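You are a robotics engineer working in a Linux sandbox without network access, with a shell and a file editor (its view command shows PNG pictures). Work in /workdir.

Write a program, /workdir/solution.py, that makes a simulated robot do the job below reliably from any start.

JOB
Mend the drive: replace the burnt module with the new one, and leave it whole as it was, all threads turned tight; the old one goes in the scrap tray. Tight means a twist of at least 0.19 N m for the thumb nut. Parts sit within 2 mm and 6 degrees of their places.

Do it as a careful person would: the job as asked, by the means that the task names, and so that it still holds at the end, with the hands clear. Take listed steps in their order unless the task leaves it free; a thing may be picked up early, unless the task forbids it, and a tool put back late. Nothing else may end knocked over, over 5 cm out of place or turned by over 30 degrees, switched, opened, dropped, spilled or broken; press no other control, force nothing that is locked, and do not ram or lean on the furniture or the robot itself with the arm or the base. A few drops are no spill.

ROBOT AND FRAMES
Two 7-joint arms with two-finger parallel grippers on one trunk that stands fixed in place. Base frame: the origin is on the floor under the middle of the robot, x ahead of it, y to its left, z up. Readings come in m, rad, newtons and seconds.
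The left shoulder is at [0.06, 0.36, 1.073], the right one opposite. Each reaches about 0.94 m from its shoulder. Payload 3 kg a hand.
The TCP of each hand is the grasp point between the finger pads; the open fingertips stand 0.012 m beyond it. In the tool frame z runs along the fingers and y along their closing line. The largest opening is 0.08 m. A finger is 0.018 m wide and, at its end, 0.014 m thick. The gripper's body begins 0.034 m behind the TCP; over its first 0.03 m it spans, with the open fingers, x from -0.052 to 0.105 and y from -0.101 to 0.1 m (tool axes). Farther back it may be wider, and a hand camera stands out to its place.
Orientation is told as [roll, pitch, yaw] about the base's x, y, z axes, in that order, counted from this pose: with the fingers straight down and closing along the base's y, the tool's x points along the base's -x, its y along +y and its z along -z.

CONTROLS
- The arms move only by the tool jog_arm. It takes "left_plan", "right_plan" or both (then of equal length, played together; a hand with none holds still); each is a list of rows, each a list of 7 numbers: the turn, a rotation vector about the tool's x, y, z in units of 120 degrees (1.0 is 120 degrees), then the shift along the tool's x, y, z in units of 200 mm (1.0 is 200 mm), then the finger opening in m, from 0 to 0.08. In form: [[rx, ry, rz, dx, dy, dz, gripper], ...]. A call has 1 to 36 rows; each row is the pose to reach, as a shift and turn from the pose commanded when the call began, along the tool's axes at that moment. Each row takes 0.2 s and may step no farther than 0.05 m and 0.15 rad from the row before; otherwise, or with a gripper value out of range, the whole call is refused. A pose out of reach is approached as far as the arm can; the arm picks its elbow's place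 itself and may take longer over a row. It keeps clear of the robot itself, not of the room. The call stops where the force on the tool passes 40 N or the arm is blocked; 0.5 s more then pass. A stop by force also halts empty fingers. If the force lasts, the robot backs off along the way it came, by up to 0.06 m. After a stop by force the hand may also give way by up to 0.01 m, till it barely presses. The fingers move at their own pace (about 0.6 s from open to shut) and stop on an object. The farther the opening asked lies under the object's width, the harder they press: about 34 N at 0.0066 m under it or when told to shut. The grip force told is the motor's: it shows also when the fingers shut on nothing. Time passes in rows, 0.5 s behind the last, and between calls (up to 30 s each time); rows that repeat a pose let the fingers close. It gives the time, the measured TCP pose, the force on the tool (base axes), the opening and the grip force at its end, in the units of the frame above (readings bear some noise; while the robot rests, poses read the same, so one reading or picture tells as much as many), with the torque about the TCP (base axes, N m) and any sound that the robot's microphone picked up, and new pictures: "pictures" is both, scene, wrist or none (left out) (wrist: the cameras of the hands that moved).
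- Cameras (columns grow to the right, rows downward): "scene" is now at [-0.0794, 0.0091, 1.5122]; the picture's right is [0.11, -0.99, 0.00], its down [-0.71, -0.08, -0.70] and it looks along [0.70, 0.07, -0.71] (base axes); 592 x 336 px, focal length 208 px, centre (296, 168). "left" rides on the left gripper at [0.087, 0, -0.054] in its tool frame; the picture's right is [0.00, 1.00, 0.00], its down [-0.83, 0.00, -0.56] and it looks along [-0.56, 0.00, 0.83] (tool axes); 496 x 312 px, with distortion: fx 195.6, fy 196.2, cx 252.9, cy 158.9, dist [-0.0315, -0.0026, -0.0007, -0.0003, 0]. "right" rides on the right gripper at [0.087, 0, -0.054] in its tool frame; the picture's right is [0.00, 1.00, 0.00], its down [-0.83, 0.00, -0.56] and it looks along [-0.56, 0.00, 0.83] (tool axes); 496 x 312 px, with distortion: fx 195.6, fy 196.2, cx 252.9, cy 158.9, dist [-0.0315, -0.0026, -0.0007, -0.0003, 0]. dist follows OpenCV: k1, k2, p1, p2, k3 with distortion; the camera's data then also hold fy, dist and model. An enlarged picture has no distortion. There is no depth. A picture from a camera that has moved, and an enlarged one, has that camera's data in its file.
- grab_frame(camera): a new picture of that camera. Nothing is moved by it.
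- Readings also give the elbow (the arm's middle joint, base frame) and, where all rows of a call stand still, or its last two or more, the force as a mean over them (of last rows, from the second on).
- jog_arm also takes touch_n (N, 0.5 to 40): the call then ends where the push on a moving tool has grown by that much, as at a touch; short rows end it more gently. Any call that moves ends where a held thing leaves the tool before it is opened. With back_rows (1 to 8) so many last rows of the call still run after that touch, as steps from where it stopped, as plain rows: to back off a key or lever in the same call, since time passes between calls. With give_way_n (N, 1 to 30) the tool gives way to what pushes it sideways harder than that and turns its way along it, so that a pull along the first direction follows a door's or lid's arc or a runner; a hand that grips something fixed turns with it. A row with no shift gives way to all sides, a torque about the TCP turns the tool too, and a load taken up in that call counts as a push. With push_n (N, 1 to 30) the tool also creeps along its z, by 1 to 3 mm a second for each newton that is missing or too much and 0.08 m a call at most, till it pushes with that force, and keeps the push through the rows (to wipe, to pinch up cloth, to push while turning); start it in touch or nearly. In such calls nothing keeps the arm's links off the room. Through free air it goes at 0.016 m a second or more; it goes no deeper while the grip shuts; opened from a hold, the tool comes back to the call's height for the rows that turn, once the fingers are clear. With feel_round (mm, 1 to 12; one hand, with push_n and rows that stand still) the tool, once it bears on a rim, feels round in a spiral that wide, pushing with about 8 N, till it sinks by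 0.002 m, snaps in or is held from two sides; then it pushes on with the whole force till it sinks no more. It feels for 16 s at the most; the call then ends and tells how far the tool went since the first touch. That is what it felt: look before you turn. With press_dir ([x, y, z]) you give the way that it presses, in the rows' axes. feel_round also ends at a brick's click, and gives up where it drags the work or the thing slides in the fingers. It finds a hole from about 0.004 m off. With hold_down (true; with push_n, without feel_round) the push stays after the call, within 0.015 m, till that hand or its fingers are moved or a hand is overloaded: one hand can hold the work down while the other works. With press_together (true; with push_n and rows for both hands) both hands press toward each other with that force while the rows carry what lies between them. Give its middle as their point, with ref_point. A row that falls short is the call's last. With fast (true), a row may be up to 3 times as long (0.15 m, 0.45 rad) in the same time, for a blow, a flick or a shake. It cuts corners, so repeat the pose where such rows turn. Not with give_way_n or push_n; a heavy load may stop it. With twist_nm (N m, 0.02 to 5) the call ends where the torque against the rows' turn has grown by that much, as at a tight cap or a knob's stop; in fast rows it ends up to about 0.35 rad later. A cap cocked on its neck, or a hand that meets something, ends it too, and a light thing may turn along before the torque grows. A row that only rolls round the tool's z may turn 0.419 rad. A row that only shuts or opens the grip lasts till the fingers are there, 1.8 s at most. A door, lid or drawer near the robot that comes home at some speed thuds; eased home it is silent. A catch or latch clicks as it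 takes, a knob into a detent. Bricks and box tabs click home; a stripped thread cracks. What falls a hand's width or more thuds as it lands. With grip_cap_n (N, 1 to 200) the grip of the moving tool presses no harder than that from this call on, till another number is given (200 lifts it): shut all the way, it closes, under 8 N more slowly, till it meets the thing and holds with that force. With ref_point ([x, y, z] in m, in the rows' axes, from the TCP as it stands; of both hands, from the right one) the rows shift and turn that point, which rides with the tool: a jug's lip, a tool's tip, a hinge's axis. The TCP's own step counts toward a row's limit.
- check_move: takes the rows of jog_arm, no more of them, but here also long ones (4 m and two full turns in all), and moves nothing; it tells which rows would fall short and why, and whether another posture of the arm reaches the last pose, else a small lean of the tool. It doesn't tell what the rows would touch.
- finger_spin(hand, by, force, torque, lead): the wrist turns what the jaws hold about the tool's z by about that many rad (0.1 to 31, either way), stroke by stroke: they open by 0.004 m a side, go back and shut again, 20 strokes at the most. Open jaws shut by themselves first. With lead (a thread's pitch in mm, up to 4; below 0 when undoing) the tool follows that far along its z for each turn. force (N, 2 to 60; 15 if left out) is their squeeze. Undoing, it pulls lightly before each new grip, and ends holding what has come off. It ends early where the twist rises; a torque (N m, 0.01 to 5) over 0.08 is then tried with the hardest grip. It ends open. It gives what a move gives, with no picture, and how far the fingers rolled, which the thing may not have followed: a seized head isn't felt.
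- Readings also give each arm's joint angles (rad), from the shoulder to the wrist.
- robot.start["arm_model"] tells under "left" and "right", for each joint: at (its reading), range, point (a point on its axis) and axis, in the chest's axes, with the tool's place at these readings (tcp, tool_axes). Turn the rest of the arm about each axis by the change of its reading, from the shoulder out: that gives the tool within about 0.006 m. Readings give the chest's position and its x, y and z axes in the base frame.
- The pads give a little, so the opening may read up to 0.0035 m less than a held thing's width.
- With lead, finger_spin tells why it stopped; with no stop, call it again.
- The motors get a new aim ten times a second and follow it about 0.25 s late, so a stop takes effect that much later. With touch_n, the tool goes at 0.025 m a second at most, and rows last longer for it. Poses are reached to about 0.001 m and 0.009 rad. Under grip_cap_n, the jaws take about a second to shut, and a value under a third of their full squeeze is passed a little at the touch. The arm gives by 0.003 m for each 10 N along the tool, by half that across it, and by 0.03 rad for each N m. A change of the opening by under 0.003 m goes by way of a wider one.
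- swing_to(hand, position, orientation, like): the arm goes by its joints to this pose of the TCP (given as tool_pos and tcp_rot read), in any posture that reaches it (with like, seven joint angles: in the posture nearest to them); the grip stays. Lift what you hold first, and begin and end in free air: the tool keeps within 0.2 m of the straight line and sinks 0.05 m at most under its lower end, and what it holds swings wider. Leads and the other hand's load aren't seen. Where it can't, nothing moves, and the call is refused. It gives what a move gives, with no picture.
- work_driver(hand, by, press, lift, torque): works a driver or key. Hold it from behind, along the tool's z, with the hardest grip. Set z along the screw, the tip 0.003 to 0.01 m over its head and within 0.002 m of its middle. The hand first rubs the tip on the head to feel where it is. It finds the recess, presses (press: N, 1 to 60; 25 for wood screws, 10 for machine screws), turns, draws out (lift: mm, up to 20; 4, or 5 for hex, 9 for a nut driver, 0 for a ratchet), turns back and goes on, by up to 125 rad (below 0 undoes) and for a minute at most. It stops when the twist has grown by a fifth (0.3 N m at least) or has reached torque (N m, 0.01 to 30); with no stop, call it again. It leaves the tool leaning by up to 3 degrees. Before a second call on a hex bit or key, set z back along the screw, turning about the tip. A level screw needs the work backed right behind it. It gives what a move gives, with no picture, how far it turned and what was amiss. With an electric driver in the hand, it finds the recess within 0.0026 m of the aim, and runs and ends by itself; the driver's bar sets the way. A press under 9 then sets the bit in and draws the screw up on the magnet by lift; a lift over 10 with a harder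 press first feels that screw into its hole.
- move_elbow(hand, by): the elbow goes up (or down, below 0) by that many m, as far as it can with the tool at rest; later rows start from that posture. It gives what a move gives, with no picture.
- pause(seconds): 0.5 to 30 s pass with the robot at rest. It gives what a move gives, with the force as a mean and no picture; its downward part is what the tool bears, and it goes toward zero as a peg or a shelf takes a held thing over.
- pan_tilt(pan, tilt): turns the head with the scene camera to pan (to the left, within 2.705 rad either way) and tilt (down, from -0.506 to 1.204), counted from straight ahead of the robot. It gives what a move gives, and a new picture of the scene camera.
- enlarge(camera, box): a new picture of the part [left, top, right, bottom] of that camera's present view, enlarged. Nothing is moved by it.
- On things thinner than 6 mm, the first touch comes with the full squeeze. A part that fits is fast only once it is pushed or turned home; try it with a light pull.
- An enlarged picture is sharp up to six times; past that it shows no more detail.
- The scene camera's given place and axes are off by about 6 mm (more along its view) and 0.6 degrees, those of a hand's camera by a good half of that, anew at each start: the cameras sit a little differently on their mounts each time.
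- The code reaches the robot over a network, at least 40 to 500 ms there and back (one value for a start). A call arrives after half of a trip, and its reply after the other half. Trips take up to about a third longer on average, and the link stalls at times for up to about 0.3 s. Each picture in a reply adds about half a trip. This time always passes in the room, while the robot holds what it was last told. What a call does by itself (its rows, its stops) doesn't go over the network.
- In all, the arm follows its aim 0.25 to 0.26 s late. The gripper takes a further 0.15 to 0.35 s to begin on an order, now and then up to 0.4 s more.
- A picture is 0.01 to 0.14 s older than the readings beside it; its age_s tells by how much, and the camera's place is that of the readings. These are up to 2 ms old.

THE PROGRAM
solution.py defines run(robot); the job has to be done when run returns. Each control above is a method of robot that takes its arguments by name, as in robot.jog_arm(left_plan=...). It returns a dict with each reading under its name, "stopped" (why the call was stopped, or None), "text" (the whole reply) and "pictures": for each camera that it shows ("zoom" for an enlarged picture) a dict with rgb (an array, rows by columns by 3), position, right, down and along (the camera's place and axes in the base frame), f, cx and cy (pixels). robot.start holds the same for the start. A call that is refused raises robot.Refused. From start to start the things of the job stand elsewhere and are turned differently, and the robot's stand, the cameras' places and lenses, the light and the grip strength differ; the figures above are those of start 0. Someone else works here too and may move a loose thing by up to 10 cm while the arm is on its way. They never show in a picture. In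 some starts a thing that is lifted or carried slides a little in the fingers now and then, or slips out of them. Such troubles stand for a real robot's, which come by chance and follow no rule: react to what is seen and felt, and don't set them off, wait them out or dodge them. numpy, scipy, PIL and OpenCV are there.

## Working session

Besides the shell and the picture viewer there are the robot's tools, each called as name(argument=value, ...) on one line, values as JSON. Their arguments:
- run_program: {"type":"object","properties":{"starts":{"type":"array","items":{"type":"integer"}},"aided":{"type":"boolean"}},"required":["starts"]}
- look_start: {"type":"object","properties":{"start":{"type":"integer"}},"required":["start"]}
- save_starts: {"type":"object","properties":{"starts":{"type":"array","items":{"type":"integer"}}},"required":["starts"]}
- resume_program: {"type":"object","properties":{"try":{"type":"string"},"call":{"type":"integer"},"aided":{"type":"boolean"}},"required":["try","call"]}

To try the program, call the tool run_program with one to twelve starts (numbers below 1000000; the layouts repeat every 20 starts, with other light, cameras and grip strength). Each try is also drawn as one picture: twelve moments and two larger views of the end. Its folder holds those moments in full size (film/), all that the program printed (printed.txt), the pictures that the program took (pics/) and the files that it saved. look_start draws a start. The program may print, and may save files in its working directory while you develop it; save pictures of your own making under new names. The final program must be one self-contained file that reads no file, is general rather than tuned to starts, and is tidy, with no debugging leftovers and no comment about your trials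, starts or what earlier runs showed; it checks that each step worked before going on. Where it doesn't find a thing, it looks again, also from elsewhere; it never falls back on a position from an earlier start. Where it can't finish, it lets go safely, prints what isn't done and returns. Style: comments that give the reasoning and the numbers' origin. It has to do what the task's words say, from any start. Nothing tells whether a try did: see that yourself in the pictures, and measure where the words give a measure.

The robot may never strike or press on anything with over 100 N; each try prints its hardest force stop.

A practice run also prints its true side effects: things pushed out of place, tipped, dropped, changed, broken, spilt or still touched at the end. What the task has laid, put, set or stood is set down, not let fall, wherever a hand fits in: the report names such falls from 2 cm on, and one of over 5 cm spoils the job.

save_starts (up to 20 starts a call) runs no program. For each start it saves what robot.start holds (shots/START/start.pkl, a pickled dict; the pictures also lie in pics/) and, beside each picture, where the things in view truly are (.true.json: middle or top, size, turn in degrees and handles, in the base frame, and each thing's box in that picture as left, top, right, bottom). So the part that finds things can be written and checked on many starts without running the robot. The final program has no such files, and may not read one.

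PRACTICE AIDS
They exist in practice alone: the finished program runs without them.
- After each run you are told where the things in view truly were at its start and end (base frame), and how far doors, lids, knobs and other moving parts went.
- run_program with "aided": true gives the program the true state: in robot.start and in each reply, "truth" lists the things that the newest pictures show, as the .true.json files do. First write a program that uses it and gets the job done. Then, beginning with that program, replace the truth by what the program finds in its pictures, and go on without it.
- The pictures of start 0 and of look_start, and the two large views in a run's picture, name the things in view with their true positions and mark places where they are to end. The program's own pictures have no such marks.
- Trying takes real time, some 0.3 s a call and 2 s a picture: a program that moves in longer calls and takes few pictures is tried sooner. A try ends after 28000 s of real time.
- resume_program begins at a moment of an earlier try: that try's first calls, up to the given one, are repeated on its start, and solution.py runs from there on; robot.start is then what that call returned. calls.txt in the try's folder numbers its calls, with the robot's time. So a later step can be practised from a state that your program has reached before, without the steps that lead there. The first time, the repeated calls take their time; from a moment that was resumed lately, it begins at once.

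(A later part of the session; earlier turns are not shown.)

```bash
cd /workdir; cat src/f_look.py
```

```text
# ---------------------------------------------------------------- knowing where things are

SEEN = 0.42  # true fits bear out over half of a thing's edges, chance fits a third at most
GLIMPSED = 0.3  # enough for a find from afar, which a closer look checks
CONFIRMED = 3.5  # evidence from three close pictures; a nut gives 6 or more, clutter 2
LEVEL = np.array([0, 0, 0.03, 2 * MM, 2 * MM, 0])  # freedom of a thing that stands on a known height
LOOSE = np.array([0.12, 0.12, 0.05, 3 * MM, 3 * MM, 4 * MM])  # of a thing that lies anyhow
PINCHED = np.array([0.005, 0.05, 0.005, 2 * MM, 0.4 * MM, 2 * MM])  # between the pads, in the tool's axes
MOUNT = np.array([0.006, 0.006, 0.006, 4 * MM, 4 * MM, 5 * MM])  # the hand camera's stated error
SPARE = 0.014  # height kept free under hand and load, which may slide some 5 mm in the fingers

# How a fallen part may be tipped, as (axis, angle): onto a face, or else propped on something.
LYING = [(0, 0), (0, 180), (0, 90), (90, 90)]
LEANING = [(axis, angle) for axis in (0, 90) for angle in range(18, 180, 18) if angle != 90]


class Scene:
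    """The things of the job, the looking for them, and moves that keep clear of them."""

    def __init__(self, robot):
        self.robot, self.hand, self.bench = robot, Hand(robot, "left"), Bench()
        self.lens = robot.start["pictures"]["left"]
        self.mount, self.balance, self.offsets = frame(), 1.0, []
        self.grasped = 0.0  # the fingers' gap when they took their load
        self.drive = Thing("drive", drive_shape(), (150, 110, 20), ("blue", "yellow"), symmetry=1)
        self.tray = Thing("scrap tray", tray_shape(), (110, 90, 25), ("red",))
        self.plate = Thing("spares plate", plate_shape(), (70, 60, 8), ("pink", "copper"))
        self.burnt, self.new = module("burnt module", ("dark",)), module("new module", ("copper",), ("pale",))
        self.burnt.is_scrap = True
        self.layers = [layer("heat sink", sink_shape(), 24, ("pale", "dark"), 34, 20),
                       layer("fan", fan_shape(), 15, ("dark", "red"), 58, 14.5),
                       layer("finger guard", guard_shape(), 10, ("yellow",), 73, 13.5)]
        self.nuts = [thumb_nut("first nut", 1), thumb_nut("second nut", -1)]
        self.supports = [self.drive, self.tray, self.plate]
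        self.parts = [self.burnt, self.new, *self.layers, *self.nuts]
        for part in (self.burnt, *self.layers, *self.nuts):
            part.carrier, part.local = self.drive, part.seat
        self.note_offset(self.lens)

    @property
    def held(self):
        return next((part for part in self.parts if part.carrier is self.hand), None)

    def group(self, thing):
        """The thing and what it carries."""
        return [thing] + [part for part in self.parts if part.carrier is thing]

    def bodies(self, but=()):
        """(shape, pose) of what stands on the bench and has been found."""
        return [(thing.shape, thing.pose) for thing in (*self.supports, *self.parts)
                if thing not in but and thing.carrier is not self.hand and not thing.lost
                and (thing.carrier or thing).local is not None]

    # ------------------------------------------------------------ pictures

    def note_offset(self, picture):
        """The camera's told pose is steadier than the tool's reading, so the tool's pose is taken from it."""
        told = Camera(picture, self.mount).told
        self.offsets.append(inv(self.hand.pose) @ told)
        mean = np.mean(self.offsets, 0)
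        self.offset = frame(mean[:3, 3], Rotation.from_matrix(mean[:3, :3]).as_matrix())
        self.hand.pose = told @ inv(self.offset)

    def look(self, points=None):
        """A picture of the hand's camera, enlarged round the points if any are given."""
        if points is None:
            picture = self.robot.grab_frame(camera="left")["pictures"]["left"]
        else:
            camera = Camera(self.lens, self.mount)
            camera.told = self.hand.pose @ self.offset
            pixels = np.clip(camera.project(points), 0, camera.size)
            half = camera.size / 2 * np.clip((np.ptp(pixels, axis=0) / camera.size).max(), 0.25, 1)
            middle = np.clip((pixels.min(0) + pixels.max(0)) / 2, half, camera.size - half)
            box = [int(round(side)) for side in (*(middle - half), *(middle + half))]
            picture = self.robot.enlarge(camera="left", box=box)["pictures"]["zoom"]
        self.note_offset(picture)
        view = View(picture, self.mount, self.balance)
        view.hand = [(fingers_shape(self.hand.gap), self.hand.pose)]
        if self.held:
            view.hand.append((self.held.shape, self.held.pose))
        return view

    def look_at(self, thing, margin=0.012):
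        around = grid([-margin, margin], [-margin, margin], [-margin / 2, margin / 2])
        points = np.vstack([hull for member in self.group(thing) for hull in member.shape.hulls(member.pose)])
        return self.look((points[:, None] + around).reshape(-1, 3))

    # ------------------------------------------------------------ fitting

    def match(self, views, thing, poses, shifts, step, freedom, axes=None, keep=3):
        """The best fit of the thing near any of the poses and shifts."""
        parts = [(member.shape, frame() if member is thing else member.local) for member in self.group(thing)]
        for view in views:
            view.others = self.bodies(but=self.group(thing))
        fits = [refine(views, parts, pose, freedom, axes, slack=max(0.6 * step, 1.5 * MM))
                for pose in poses[:1] + scan(views, parts, poses, shifts, step, keep)]
        fits = [fit._replace(share=fit.share * max(self.colour_share(view, thing, fit.pose) for view in views))
                for fit in fits]
        return max(fits, key=evidence)

    @staticmethod
    def colour_share(view, thing, pose):
        """1 if the thing's colours cover a good part of it. Glare and mirrored mat may take the rest."""
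        points = carry(pose, (thing.filling(thing.size[1] / 8) - UP * thing.size[2]) * (0.8, 0.8, 0.5) + UP * thing.size[2])
        points = points[view.shows(points)]
        if len(points) < 10:
            return 0.0
        return min(1.0, sample(view.coloured(*thing.colours), view.project(points)[None]).mean() / 0.25)

    @staticmethod
    def turned_as_before(thing, pose):
        """Of the poses that look alike, the one nearest to how the thing stood (or to the base's axes)."""
        before = frame() if thing.local is None else thing.pose
        count = thing.symmetry or 360
        return min((pose @ turn(UP * 2 * np.pi * k / count) for k in range(count)), key=lambda p: apart(p, before)[1])

    def spot(self, thing, view=None):
        """Measure a thing that stands within some 10 mm of where it is expected. False if it doesn't."""
        view = view or self.look_at(thing)
        step = 2 * MM
        swings = spread(8 * DEG, min(4 * DEG, 2 * step / thing.size[0])) if thing.symmetry else [0]
        poses = [standing(thing.pose[:3, 3], yaw) @ frame(axes=thing.pose[:3, :3]) for yaw in sorted(swings, key=abs)]
        freedom = LEVEL * (1, 1, 0, 1, 1, 1) if not thing.symmetry and tilt_of(thing.pose) < DEG else LEVEL
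        fit = self.match([view], thing, poses, grid(spread(0.01, step), spread(0.01, step), [0]), step, freedom)
        if fit.share < SEEN:
            return False
        thing.put(fit.pose, thing.carrier)
        if len(self.group(thing)) > 1:  # what it carries has some play, so its own edges have the last word
            view.others = self.bodies(but=[thing])
            own = refine([view], [(thing.shape, frame())], fit.pose, LEVEL, slack=0.6 * MM)
            thing.put(own.pose if own.share else fit.pose)
        return True

    def nut_height(self, nut, view):
        """How high over its seat the nut stands on its stud, or None if it isn't there."""
        seat = self.drive.pose @ nut.seat
        freedom = np.array([0.01, 0.01, 0, 0.2 * MM, 0.2 * MM, 2 * MM])
        fit = self.match([view], nut, [seat], grid([0], [0], np.arange(-2, 12) * MM), MM, freedom)
        if fit.share < SEEN:
            return None
        height = fit.pose[2, 3] - seat[2, 3]
        nut.put(standing(seat[:3, 3] + UP * height, yaw_of(nut.pose)), self.drive)
        return height

    def inspect_load(self):
        """Measure how the load sits in the fingers; it may have slid or swung about the closing line."""
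        thing = self.held
        view = self.look_at(thing)
        view.hand = view.hand[:1]
        for swing, slide in ((20 * DEG, 9 * MM), (60 * DEG, 15 * MM)):
            poses = [self.hand.pose @ turn((0, part, 0)) @ thing.local for part in sorted(spread(swing, 4 * DEG), key=abs)]
            shifts = grid(spread(slide, 1.5 * MM), [0], spread(slide, 1.5 * MM)) @ self.hand.pose[:3, :3].T
            fit = self.match([view], thing, poses, shifts, 1.5 * MM, PINCHED, self.hand.pose, keep=4)
            if fit.share >= SEEN:
                thing.put(fit.pose, self.hand)
                return True
        return False

    # ------------------------------------------------------------ searching

    def likely_places(self, view, thing, colours):
        """Where patches of the thing's colours and size lie, as points on whatever is under them."""
        hidden = self.bodies(but=self.supports + self.group(thing)) + view.hand
        hidden = hull_mask(view.size, [view.project(hull) for shape, pose in hidden for hull in shape.hulls(pose)])
        half = thing.size[2] / 2
        chart = self.bench.chart(view, view.coloured(*colours) * (1 - hidden), half)
        chart *= self.bench.top & (self.bench.strangers == 0)
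        side = thing.size[1] / self.bench.CELL
        patch = cv2.GaussianBlur(chart, (0, 0), side / 3) - cv2.GaussianBlur(chart, (0, 0), side)
        rows, columns = np.nonzero((patch == cv2.dilate(patch, np.ones((int(side) | 1,) * 2))) & (patch > 0.06))
        relief = self.bench.relief(self.bodies(but=self.group(thing)) if thing in self.parts else [], 0)
        places = []
        for k in np.argsort(-patch[rows, columns])[:5]:
            low = self.bench.places[rows[k], columns[k]] + UP * half
            ray = low + np.outer(np.linspace(0.1, 0, 101) / (view.eye[2] - low[2]), view.eye - low)
            floor = self.bench.at(relief, ray)
            sunk = ray[:, 2] - half - floor
            hit = np.argmax((sunk < 1e-5) & (sunk > -2 * MM))  # a ray that runs into a wall goes on behind it
            places.append(np.array([*ray[hit, :2], floor[hit]]))
        return places

    @staticmethod
    def attitudes(thing, tips, step):
        """The thing on the origin, tipped in each of these ways and at all headings."""
        poses = []
        for tipped in (thing.laid(*tip) for tip in tips):
            sweep = 2 * np.pi / (thing.symmetry or 360) if abs(tipped[2, 2]) > 0.99 else 2 * np.pi
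            poses += [turn(UP * yaw) @ tipped for yaw in np.arange(0, sweep, min(15 * DEG, 2.5 * step / thing.size[0]))]
        return poses

    def search(self, view, thing, tips=LYING[:1]):
        """Fits of the thing at the likely places of the picture."""
        reach = 0.006 + thing.size[0] / 8
        step = reach / 6
        shifts, poses = grid(spread(reach, step), spread(reach, step), [0]), self.attitudes(thing, tips, step)
        return [self.match([view], thing, [frame(place) @ pose for pose in poses], shifts, step, LEVEL, keep=2 + len(tips))
                for place in self.likely_places(view, thing, thing.top_colours if len(tips) == 1 else thing.colours)]

    def notice(self, thing, view):
        """Update a thing's place from a wide picture, if that should show it."""
        if thing.local is not None and view.shows(thing.middle[None]).any() and not self.spot(thing, view):
            fit = max(self.search(view, thing), key=evidence, default=NO_FIT)
            if fit.share >= SEEN:
                thing.put(self.turned_as_before(thing, fit.pose))

    def seek(self, thing):
        """Find a thing that was moved or has fallen: from above its last place, then from round about."""
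        last, is_part, checked = thing.pose, thing in self.parts, []
        if is_part:
            thing.lose()
        if thing is self.drive:  # its studs may now be anywhere round the hand
            self.go(raised(self.hand.pose, max(0, BENCH + 0.2 - self.hand.pose[2, 3])), step=0.025)
        for ahead, aside, wrist in ((0, 0, -0.5), (0, 0, -2.6), (0, 0, 1.4), (-0.12, 0.15, -0.5), (-0.12, -0.15, -0.5),
                                    (0.1, 0.15, 0), (0.1, -0.15, -1)):
            heading = standing(last[:3, 3], bearing(last[:3, 3]) + wrist)
            self.travel(tool(within_reach([*carry(heading, (ahead - 0.03, aside, 0))[:2], BENCH + 0.2]), yaw_of(heading)))
            view = self.look()
            if is_part:  # these may have been moved as well, and the part may lie on one of them
                for support in self.supports:
                    self.notice(support, view)
            fits = self.search(view, thing, LYING if is_part else LYING[:1])
            if is_part and not ahead:  # most often it has dropped straight down, perhaps along the studs
                near = self.look(last[:3, 3] + grid([-0.06, 0.06], [-0.06, 0.06], [BENCH - last[2, 3], 0]))
                drops = grid(spread(9 * MM, 3 * MM), spread(9 * MM, 3 * MM), np.arange(BENCH - last[2, 3], 3 * MM, 3 * MM))
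                fits += [self.match([near], thing, [last], drops, 3 * MM, LOOSE), *self.search(near, thing, LYING)]
            fits = [fit for fit in fits if fit.share >= GLIMPSED]
            for fit in sorted(fits, key=lambda fit: -evidence(fit) / (0.2 + apart(fit.pose, last)[0]))[:3]:
                middle = carry(fit.pose, UP * thing.size[2] / 2)
                if all(length(middle - other) > 0.012 for other in checked):
                    checked.append(middle)
                    if self.confirm(thing, fit.pose):
                        return
        raise Trouble(f"the {thing.name} isn't found")

    def confirm(self, thing, pose):
        """Check a find from close by. For a part, pictures from three sides settle how it lies."""
        before = thing.pose
        thing.put(self.turned_as_before(thing, pose))
        if thing not in self.parts:
            self.hover(thing, yaw_of(self.hand.pose))
            if self.spot(thing):
                return True
            thing.put(before)
            return False
        views = []
        for wrist in np.array([-2.1, 0, 2.1]) * (1 if self.hand.wrist < WRIST_MIDDLE else -1):
            self.hover(thing, bearing(thing.middle) + WRIST_MIDDLE + wrist)
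            views.append(self.look_at(thing, 0.02))
        poses = [frame(thing.middle - carry(pose, UP * thing.size[2] / 2)) @ pose
                 for pose in self.attitudes(thing, LYING + LEANING, 4 * MM)]
        shifts = grid(spread(0.012, 4 * MM), spread(0.012, 4 * MM), spread(0.008, 4 * MM))
        fit = self.match(views, thing, [thing.pose, *poses], shifts, 4 * MM, LOOSE, keep=12)
        if evidence(fit) < CONFIRMED or fit.share < SEEN or thing.shape.lowest(fit.pose) < BENCH - 3 * MM:
            thing.put(before)
            thing.lose()
            return False
        thing.put(self.turned_as_before(thing, fit.pose))
        return True

    # ------------------------------------------------------------ moving about

    def cloud(self, opening):
        """The hand and its load as points in the tool's frame."""
        if self.held:
            return np.vstack([hand_cloud(self.hand.gap), carry(self.held.local, self.held.filling(4 * MM))])
        return np.vstack([hand_cloud(opening), hand_cloud(self.hand.gap)])

    def check_load(self):
        thing = self.held
        if thing and self.hand.gap < self.grasped - 0.006:
            thing.lose()
            raise Trouble(f"the {thing.name} slipped out of the fingers")

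    def go(self, *path, **options):
        """A move through free air."""
        stopped = self.hand.move(*path, **options)
        self.check_load()
        if stopped:
            raise Trouble(f"the arm was stopped: {stopped}")

    def touch(self, target, force, step=2 * MM):
        """A slow move that ends at a touch. Returns how far it fell short."""
        self.hand.move(target, step=step, touch_n=force)
        self.check_load()
        return self.hand.pose[2, 3] - target[2, 3]

    def settle(self, target):
        """The joints stick, so a move ends up to some mm off; small moves take that out."""
        for _ in range(3):
            self.go(target, step=0.01)
            distance, angle = apart(self.hand.pose, target)
            if distance < 0.7 * MM and angle < 0.008:
                return
        if distance > 3 * MM or angle > 0.03:
            raise Trouble("the hand doesn't get to its place")

    def travel(self, target, opening=None):
        """Go there as low as is safe, so that a load that slips has no long fall."""
        cloud = self.cloud(self.hand.opening if opening is None else opening)
        relief = np.maximum(self.bench.relief(self.bodies(), 8 * MM), BENCH + 0.014)  # the tray may have been moved
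        poses = [self.hand.pose, *self.hand.way([target], 0.008, 0.07)]
        lowest = np.array([pose[2, 3] - self.bench.headroom(relief, carry(pose, cloud)) + SPARE for pose in poses])
        lowest[1:-1] = np.maximum(lowest[1:-1], np.maximum(lowest[:-2], lowest[2:]))  # the arm cuts corners
        lowest[[0, -1]] = np.maximum(lowest[[0, -1]], (poses[0][2, 3], target[2, 3]))
        corners = [0]  # of a string drawn taut over these heights
        while corners[-1] < len(poses) - 1:
            slopes = (lowest[corners[-1] + 1:] - lowest[corners[-1]]) / np.arange(1, len(poses) - corners[-1])
            corners.append(len(poses) - 1 - int(np.argmax(np.round(slopes[::-1], 5))))
        path = [raised(poses[k], lowest[k] - poses[k][2, 3]) for k in corners] + [target]
        path = [pose for last, pose in zip(poses[:1] + path, path) if pose is target or max(apart(last, pose)) > 1e-3]
        self.go(*path, opening=opening, step=0.025 if self.held else 0.04)

    def hover(self, thing, yaw, opening=WIDE):
        """Stand over the thing where the camera sees all of it between the fingers."""
        top = max(member.shape.highest(member.pose) for member in self.group(thing.carrier or thing))
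        pose = tool(within_reach([*thing.middle[:2], top + 0.05]), yaw)
        relief = self.bench.relief(self.bodies(), 8 * MM)
        room = self.bench.headroom(relief, carry(pose, self.cloud(opening)))
        self.travel(raised(pose, max(0, SPARE - room)), None if self.held else opening)

    def is_free(self, pose, opening, margin=MM):
        """Whether the open hand can come straight down to the pose, with that much to spare."""
        points, sky = carry(pose, hand_cloud(opening)), pose[:3, 3] + 10 * UP
        return (self.bench.headroom(BENCH + self.bench.strangers, points) > MM
                and not any(shape.hides(place, points, sky, margin).any() for shape, place in self.bodies()))

    def awkwardness(self, pose, cloud, relief):
        """A cost, about in m of extra way, for a tool pose that is cramped, far out or much turned."""
        return (30 * max(0, -self.bench.headroom(relief, carry(pose, cloud)))
                + 30 * max(0, stretch_of(pose) - REACH)
                + 2 * max(0, abs(wrist_of(pose) - WRIST_MIDDLE) - WRIST_PLAY - 0.2)
                + 0.02 * abs(wrist_of(pose) - self.hand.wrist))
```

```bash
cd /workdir; cat src/b_shapes.py; cat dev/hook.py dev/inject.py lg.sh ed.py
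```

```text
# ---------------------------------------------------------------- shapes

class Shape:
    """A rigid thing as blocks and posts, with the edges that a camera sees on it.

    It is described in mm from the middle of its foot, and kept in m.
    """

    def __init__(self, step=1.5):
        self.step = step  # spacing of the points along an edge
        self.solids = np.zeros((0, 7))  # middle, half size, 1 for a post
        self.points = np.zeros((0, 3))
        self.tangents = np.zeros((0, 3))

    def edge(self, points, tangents):
        self.points = np.vstack([self.points, points * MM])
        self.tangents = np.vstack([self.tangents, np.broadcast_to(tangents, points.shape)])

    def line(self, start, end):
        start, run = np.array(start, float), np.subtract(end, start)
        count = int(length(run) / self.step)
        if count > 1:  # the corners are left out, as they are rounded
            self.edge(start + np.outer(np.arange(1, count) / count, run), run / length(run))

    def rect(self, x, y, z, dx, dy, corner=0.0):
        for side in (-0.5, 0.5):
            self.line((x - dx / 2 + corner, y + side * dy, z), (x + dx / 2 - corner, y + side * dy, z))
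            self.line((x + side * dx, y - dy / 2 + corner, z), (x + side * dx, y + dy / 2 - corner, z))

    def ring(self, x, y, z, diameter):
        angle = np.linspace(0, 2 * np.pi, max(12, int(np.pi * diameter / self.step)), False)
        out = np.stack([np.cos(angle), np.sin(angle), 0 * angle], 1)
        self.edge((x, y, z) + out * diameter / 2, np.cross(UP, out))

    def solid(self, x, y, low, high, dx, dy, is_post=0):
        row = np.array([x, y, (low + high) / 2, dx / 2, dy / 2, (high - low) / 2]) * MM
        self.solids = np.vstack([self.solids, [*row, is_post]])

    def block(self, x, y, low, high, dx, dy, rounding=0.0):
        self.solid(x, y, low, high, dx, dy)
        self.rect(x, y, low + rounding, dx, dy)
        self.rect(x, y, high, dx, dy)
        for cx, cy, _ in grid([x - dx / 2, x + dx / 2], [y - dy / 2, y + dy / 2], [0]):
            self.line((cx, cy, low), (cx, cy, high))

    def post(self, x, y, low, high, diameter):
        self.solid(x, y, low, high, diameter, diameter, 1)
        self.ring(x, y, low, diameter)
        self.ring(x, y, high, diameter)

    def walls(self, low, high, dx, dy, thickness):
        for side in (-0.5, 0.5):
            self.solid(side * (dx - thickness), 0, low, high, thickness, dy)
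            self.solid(0, side * (dy - thickness), low, high, dx, thickness)

    def hulls(self, pose):
        """For each solid, points in the base frame that enclose it."""
        angle = np.arange(12) * np.pi / 6
        circles = np.vstack([np.stack([np.cos(angle), np.sin(angle), 0 * angle + z], 1) for z in (-1, 1)])
        cube = grid([-1, 1], [-1, 1], [-1, 1])
        return [carry(pose, solid[:3] + solid[3:6] * (circles if solid[6] else cube)) for solid in self.solids]

    def outline(self, pose, eye):
        """Edge points and their directions in the base frame, with the posts' sides as seen from eye."""
        points, tangents = [self.points], [self.tangents]
        local_eye = carry(inv(pose), eye)
        for x, y, z, radius, _, half, _ in self.solids[self.solids[:, 6] > 0]:
            towards = local_eye[:2] - (x, y)
            aside = np.arccos(min(1.0, radius / length(towards)))
            heights = z + spread(half, self.step * MM)[1:-1]
            for angle in np.arctan2(towards[1], towards[0]) + np.array([-aside, aside]):
                points.append(grid([x + radius * np.cos(angle)], [y + radius * np.sin(angle)], heights))
                tangents.append(np.tile(UP, (len(heights), 1)))
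        return carry(pose, np.vstack(points)), np.vstack(tangents) @ pose[:3, :3].T

    def lowest(self, pose):
        return min(hull[:, 2].min() for hull in self.hulls(pose))

    def highest(self, pose):
        return max(hull[:, 2].max() for hull in self.hulls(pose))

    def hides(self, pose, points, eye, margin=-0.3 * MM):
        """Which of the points the thing hides from eye. It is taken a little smaller, lest it hide its own edges."""
        start = carry(inv(pose), points)[:, None]
        run = carry(inv(pose), eye) - start
        run = np.where(np.abs(run) < 1e-9, 1e-9, run)
        start = start - self.solids[:, :3]
        half = self.solids[:, 3:6] + margin
        first, second = (-half - start) / run, (half - start) / run
        enter, leave = np.minimum(first, second).max(-1), np.maximum(first, second).min(-1)
        square = (run[..., :2] ** 2).sum(-1)
        middle = -(start[..., :2] * run[..., :2]).sum(-1) / square
        chord = middle ** 2 - ((start[..., :2] ** 2).sum(-1) - half[:, 0] ** 2) / square
        chord = np.where(self.solids[:, 6] > 0, np.sign(chord) * np.sqrt(np.abs(chord)), np.inf)
        enter, leave = np.maximum(enter, middle - chord), np.minimum(leave, middle + chord)
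        return (np.minimum(leave, 1) > np.maximum(enter, 0)).any(1)


# All sizes below were measured in close pictures of the parts, from several sides.
STUD_X = 36  # the two studs stand this far from the drive's middle
STUD_TOP = 93.5
BOARD_TOP = 20


def drive_shape():
    shape = Shape(2.5)
    shape.block(0, 0, 0, 17.3, 150, 110)
    shape.solid(0, 0, 17, BOARD_TOP, 142, 102)
    shape.rect(0, 0, BOARD_TOP, 142, 102)
    shape.step = 1.5
    for side in (-1, 1):
        shape.post(STUD_X * side, 0, BOARD_TOP, STUD_TOP - 0.7, 6)  # the tip is chamfered
        shape.post(61, 34.2 * side, BOARD_TOP, 37.1, 13.7)  # capacitor
        shape.ring(61, 34.2 * side, 37.1, 9.9)
    shape.walls(BOARD_TOP, 23.8, 47.3, 39.3, 2)  # socket
    for z in (BOARD_TOP, 23.8):
        shape.rect(0, 0, z, 47.3, 39.3)
        shape.rect(0, 0, z, 43.3, 35.3)
    shape.block(-63.3, 24.8, BOARD_TOP, 32.2, 11.7, 40.5)  # terminal block
    for screw in (-1.5, -0.5, 0.5, 1.5):
        shape.ring(-63.3, 24.8 + screw * 10.1, 32.2, 4.6)
    return shape


def module_shape():
    shape = Shape()
    shape.block(0, 0, 0, 12.4, 39.5, 31.7, 0.3)  # 40 x 32, less its rounded edges
    shape.block(0, 0, 12.4, 14, 34, 26)
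    return shape


def layer_shape(height, dx=50, dy=50):
    """A square layer of the stack with its two lugs."""
    shape = Shape()
    shape.block(0, 0, 0, height, dx, dy)
    for side in (-1, 1):
        shape.post(STUD_X * side, 0, 0, height, 16)
        shape.solid(27 * side, 0, 0, height, 8, 12)
        for z in (0, height):
            shape.ring(STUD_X * side, 0, z, 6.7)
    return shape


def sink_shape():
    shape = layer_shape(24, dx=51)
    shape.step = 4
    for fin in range(-4, 5):
        for side in (-0.5, 0.5):
            shape.line((5 * fin + side, -25, 24), (5 * fin + side, 25, 24))
    return shape


def fan_shape():
    shape = layer_shape(15)
    for z in (0, 15):
        shape.ring(0, 0, z, 47.1)
    shape.ring(0, 0, 14.8, 19.2)
    return shape


def guard_shape():
    shape = layer_shape(10, 50.3, 50.3)
    for z in (0, 10):
        shape.rect(0, 0, z, 44, 44)
    shape.step = 4
    for bar in range(-3, 4):
        for side in (-1.05, 1.05):
            shape.line((-22, 6 * bar + side, 10), (22, 6 * bar + side, 10))
    return shape


def nut_shape():
    shape = Shape()
    shape.post(0, 0, 5.4, 15, 26)
    shape.post(0, 0, 0, 5.4, 13)
    for z in (0, 15):
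        shape.ring(0, 0, z, 6.4)
    return shape


def tray_shape():
    shape = Shape(3)
    shape.solid(0, 0, 0, 4, 108, 88)
    shape.walls(2, 24.5, 110, 90, 2.4)
    for z, inset in ((1.5, 1), (24.5, 0), (24.5, 2.3), (4, 2.8)):  # rounded foot, rim, and floor
        shape.rect(0, 0, z, 110 - 2 * inset, 90 - 2 * inset, corner=7)
    return shape


def plate_shape():
    shape = Shape(2.5)
    shape.block(0, 0, 0, 8, 69.5, 59.5, 0.5)
    return shape


def fingers_shape(gap):
    """The fingers and their links in the tool's frame, as they hide things from the camera."""
    shape = Shape()
    for side in (-1, 1):
        shape.solid(0, side * (gap / MM / 2 + 7.5), -8, 12.5, 18, 14)
        shape.solid(0, side * (gap / MM / 2 + 19), -36, -6, 22, 24)
    return shape


@lru_cache(maxsize=16)
def hand_cloud(gap):
    """Points on the underside of the whole hand, in the tool's frame."""
    inner = gap / MM / 2
    fingers = grid(spread(9, 3), inner + np.linspace(0, 14, 6), [12, 4, -4, -12])
    links = np.vstack([grid(spread(9, 3), [inner + 14 + out], [-out]) for out in range(2, 34, 3)])
    body = grid(spread(20, 4), np.arange(0, 102, 4), [-34.5])
    back_box = grid(np.arange(-52, -20, 4), np.arange(0, 17, 4), [-45])
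    camera = grid(np.arange(21, 106, 4), np.arange(0, 25, 4), [-49])
    wrist = grid(spread(56, 8), np.arange(0, 57, 8), [-110, -180, -250])
    half = np.vstack([fingers, links, body, back_box, camera, wrist]) * MM
    return np.vstack([half, half * (1, -1, 1)])




# ================================================================ DEV HOOK
import builtins, time as _time, pickle as _pickle, traceback as _tb
_log = open('log.txt', 'w'); _S = dict(t=0.0, n=0, truth={}, depth=0, pic=0); _cases = open('cases.pkl', 'wb')
def L(*a): builtins.print('%6.1f #%d' % (_S['t'], _S['n']), '  ' * _S['depth'] + ' '.join(str(x) for x in a), file=_log, flush=True)
def print(*a): L('PRINT', *a); builtins.print(*a)
def _p(pose): return '(%.1f %.1f %.1f y%.1f t%.1f)' % (*(pose[:3, 3] * 1e3), yaw_of(pose) / DEG, tilt_of(pose) / DEG)
_NAMES = {'drive': 'motor drive', 'heat sink': 'drive heat sink', 'fan': 'drive fan', 'first nut': 'thumb nut', 'second nut': 'thumb nut'}
def _truth(thing, pose):
    T = _S['truth'].get(_NAMES.get(thing.name, thing.name))
    mid = carry(pose, UP * (0.047 if thing.name == 'drive' else thing.size[2] / 2))
    return mid, (min(T, key=lambda t: length(mid - t['centre'])) if T else None)
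def _err(thing, pose):
    mid, t = _truth(thing, pose)
    if not t: return ''
    return 'ERR %s y%.1f tilt %s' % (np.round((mid - t['centre']) * 1e3, 1), wrap(yaw_of(pose) - t['yaw'] * DEG, 2 * np.pi / (thing.symmetry or 8)) / DEG, t['tilt'])
class _Robot:
    def __init__(s, robot): s._r = robot; s.start = robot.start; s.Refused = robot.Refused
    def __getattr__(s, name):
        def call(**kw):
            r = getattr(s._r, name)(**kw); _S['n'] += 1; _S['t'] = r.get('time_s', _S['t']); _S['last'] = r
            if r.get('truth') and r.get('pictures'):
                T = r['truth']; T = T['things'] if isinstance(T, dict) else T; _S['truth'] = {}
                for t in T:
                    if 'centre' in t: _S['truth'].setdefault(t['name'], []).append(t)
            if name == 'jog_arm' and 'left_plan' in kw:
                q = kw['left_plan']; snd = [l for l in r['text'].split('\n') if 'sound' in l or 'hear' in l]
                L('jog n%d' % len(q), 'rz%.2f' % (q[-1][2] * 120 * DEG), 'd', np.round(np.array(q[-1][3:6]) * 200, 1), 'g%.1f' % (q[-1][6] * 1e3), {k: round(v, 3) for k, v in kw.items() if k != 'left_plan'} or '',
                  '->', np.round(np.array(r['left_tool_pos']) * 1e3, 1), 'j7 %.2f' % r['left_joint angles'][6], 'gap %.1f' % (r['left_finger_gap'] * 1e3), 'F', r['left_ft_force'], 'Tz', r['left_torque'][2], ('STOP ' + r['stopped'][:70]) if r['stopped'] else '', snd or '')
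            return r
        return call
def _draw(views, bodies, name):
    ims = []
    for view in views:
        k = 1.5 if len(views) == 1 else 1
        im = cv2.resize(np.uint8(np.clip(view.rgb * 255, 0, 255))[:, :, ::-1], None, fx=k, fy=k, interpolation=cv2.INTER_CUBIC)
        P, T, _ = view.edges(bodies)
        if len(P) > 2:
            o, f = view.nearest_edges(P, view.normals(P, T), 0.3 * MM)
            for (u, v), w in zip((view.project(P) + 0.5) * k - 0.5, f):
                cv2.circle(im, (int(u * 16), int(v * 16)), 12, (0, 255, 0) if w > 0.4 else (255, 0, 255), -1, cv2.LINE_AA, 4)
        ims.append(cv2.resize(im, ims[0].shape[1::-1]) if ims else im)
    cv2.imwrite(name + '.jpg', np.hstack(ims), [cv2.IMWRITE_JPEG_QUALITY, 88])
def _wrap(cls, name):
    f = getattr(cls, name)
    def g(self, *a, **k):
        L('>', name, *[x.name for x in a if isinstance(x, Thing)]); _S['depth'] += 1; t = _time.process_time()
        try: r = f(self, *a, **k)
        except Trouble as e:
            if not getattr(e, 'told', 0): L('!! TROUBLE', e)
            e.told = 1; raise
        finally: _S['depth'] -= 1
        if name in ('spot', 'nut_height', 'straddle', 'confirm'): L('<', name, r, *[_p(x.pose) + ' ' + _err(x, x.pose) for x in a if isinstance(x, Thing)])
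        if name == 'loose_grip':
            P = a[0].pose @ r[0]; L('< loose', _p(P), 'lean %.0f' % (np.arcsin(-P[2, 0]) / DEG), 'w %.1f' % (r[1] * 1e3), 'rest %.2f' % a[0].rest(r[0])[0], 'cpu %.1f' % (_time.process_time() - t))
        if name == 'inspect_load':
            d = min((inv(g) @ inv(self.held.local) for g in self.held.grips), key=lambda d: length(rotvec_of(d)))
            L('< held', r, self.held.name, 'tool off grip', np.round(d[:3, 3] * 1e3, 1), np.round(rotvec_of(d) / DEG, 1), _err(self.held, self.held.pose))
        if name == 'calibrate': L('< mount', np.round(self.mount[:3, 3] * 1e3, 1), np.round(rotvec_of(self.mount) / DEG, 2), _p(self.drive.pose), _err(self.drive, self.drive.pose))
        if name in ('get_bearings', 'set_aside', 'unscrew', 'scrap', 'fit', 'screw_on'):
            _pickle.dump(_state(self), open('state_%d.pkl' % _S['n'], 'wb'))
        return r
    setattr(cls, name, g)
def _things(job): return [job.drive, job.tray, job.plate, *job.parts]
def _poses(job):
    things = _things(job); who = lambda c: None if c is None else 'hand' if c is job.hand else things.index(c)
    return [(who(t.carrier), t.local, t.lost) for t in things]
def _state(job):
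    return dict(mount=job.mount, balance=job.balance, offsets=job.offsets, grasped=job.grasped, opening=job.hand.opening, lens={k: v for k, v in job.lens.items()},
                things=_poses(job), mat=job.bench.mat, top=job.bench.top, strangers=job.bench.strangers, dragged=job.dragged)
def _restore(robot, path):
    s = _pickle.load(open(path, 'rb')); robot.start = dict(robot.start); robot.start['pictures'] = {'left': s['lens']}
    job = Job(robot); job.hand.read(robot.start)
    job.mount, job.balance, job.offsets, job.grasped, job.hand.opening = (s[k] for k in ('mount', 'balance', 'offsets', 'grasped', 'opening'))
    mean = np.mean(job.offsets, 0); job.offset = frame(mean[:3, 3], Rotation.from_matrix(mean[:3, :3]).as_matrix())
    job.bench.mat, job.bench.top, job.bench.strangers = s['mat'], s['top'], s['strangers']; job.dragged = s.get('dragged', np.zeros(3))
    for t, (c, local, lost) in zip(_things(job), s['things']):
        t.carrier, t.local, t.lost = None if c is None else job.hand if c == 'hand' else _things(job)[c], local, lost
    return job
for _n in ('survey calibrate get_bearings spot nut_height inspect_load seek confirm pick take loose_grip lift release set_down park scrap fit line_up check_seated '
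           'slide_drive straddle unscrew start_nut screw_on tighten wring recover set_aside finish withdraw travel').split(): _wrap(Job, _n)
_vinit = View.__init__
def _vi(self, picture, *a, **k):
    _vinit(self, picture, *a, **k); self.meta = {k: v for k, v in picture.items() if k != 'rgb'}; self.call = _S['n']
View.__init__ = _vi
_match = Scene.match
def _m(self, views, thing, *a, **k):
    t = _time.process_time(); fit = _match(self, views, thing, *a, **k); _S['pic'] += 1
    name = 'm%03d_%d_%s' % (_S['pic'], _S['n'], thing.name.replace(' ', '_'))
    L('match', name, '%.2f n%d e%.1f' % (fit.share, min(fit.count, 9999), max(evidence(fit), -9)), _p(fit.pose), _err(thing, fit.pose), 'cpu %.1f' % (_time.process_time() - t))
    if fit.share > 0.25 or len(views) > 1: _draw(views, placed([(m.shape, frame() if m is thing else m.local) for m in self.group(thing)], fit.pose), name)
    _pickle.dump(dict(name=name, views=[(v.call, v.meta, v.mount, len(v.hand), v.hand[0][1] if v.hand else None, v.hand[0][0].solids if v.hand else None) for v in views], balance=self.balance,
                      hand=self.hand.pose, things=_poses(self), thing=_things(self).index(thing), a=[np.float32(x) if np.ndim(x) else x for x in a], k=k, fit=tuple(fit), truth=_truth(thing, fit.pose)[1]), _cases); _cases.flush()
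    return fit
Scene.match = _m
_run = run
def run(robot):
    try: _run(_Robot(robot))
    except Exception: L(_tb.format_exc()); builtins.print('CRASH', _tb.format_exc()[-600:])


# ---- practice only: let go of the load now and then, and put beliefs off as if things had been moved
_PLANS = [dict(drop={'first nut': (0.5, 1), 'second nut': (0.3, 2), 'fan': (0.3, 1)}, move=['new module', 'scrap tray']),
          dict(drop={'finger guard': (0.3, 2), 'heat sink': (0.3, 2)}, move=['first nut', 'fan'])]
_rng = None; _drops = {}; _plan = None
def _init(self):
    global _rng, _plan
    if _rng is None:
        _rng = np.random.default_rng(int(abs(self.lens['position'][1]) * 1e4) + 1); _plan = _PLANS[_rng.integers(len(_PLANS))]; L('PLAN', _plan)
_go = Scene.go
def _go2(self, *path, **options):
    _init(self); t = self.held; D = _plan['drop']
    if t and t.name in D and _drops.get(t.name, 0) < D[t.name][1] and apart(self.hand.pose, path[-1])[0] > 0.008 and _rng.random() < D[t.name][0]:
        _drops[t.name] = _drops.get(t.name, 0) + 1
        poses = self.hand.way(path, 0.005, 0.05); k = _rng.integers(len(poses) // 3, len(poses))
        self.hand.move(*poses[k % 4:k + 1:4], step=0.03)
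        L('INJECT drop', t.name, _p(t.pose)); self.hand.grip(self.hand.gap + 0.004); self.hand.move(raised(self.hand.pose, 0.012), step=0.004); self.hand.gap = 0.0
        self.check_load()
    return _go(self, *path, **options)
Scene.go = _go2
def _shift(self, t):
    _init(self)
    if t.name in _plan['move'] and t.carrier is None and not t.lost:
        _plan['move'].remove(t.name); a = _rng.uniform(0, 6.28); d = _rng.uniform(0.03, 0.1)
        t.put(frame((d * np.cos(a), d * np.sin(a), 0)) @ t.pose @ turn(UP * _rng.uniform(-0.3, 0.3))); L('INJECT move', t.name, round(d, 3), _p(t.pose))
_pick = Job.pick
def _pick2(self, thing, *a):
    _shift(self, thing); _pick(self, thing, *a)
    if thing is self.burnt: _shift(self, self.tray)
    if thing.name == 'fan' and a: _shift(self, self.drive)
Job.pick = _pick2
#!/bin/bash
# lg.sh RUN FROM TO : compact log between two call numbers
awk -v a=${2:-0} -v b=${3:-99999} '{n=substr($2,2)+0; if(n>=a && n<=b) print}' runs/$1/log.txt | grep -v -e "> travel" -e "> spot" -e "> inspect" -e "> nut_h" -e "> release" -e "< spot True" | sed -E 's/ +/ /g; s/ cpu [0-9.]+//; s/STOP stopped in row ([0-9]+) \(left hand\): the force on the tool chan/TOUCH\1/; s/\[ /[/g; s/ \]/]/g; s/^ //' | cut -c1-190
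def sub(f,a,b,n=1):
    f='/workdir/src/'+f if '/' not in f else f
    s=open(f).read(); assert s.count(a)>=1,(f,a); assert n==0 or s.count(a)==1,('many',f,a); open(f,'w').write(s.replace(a,b))
```

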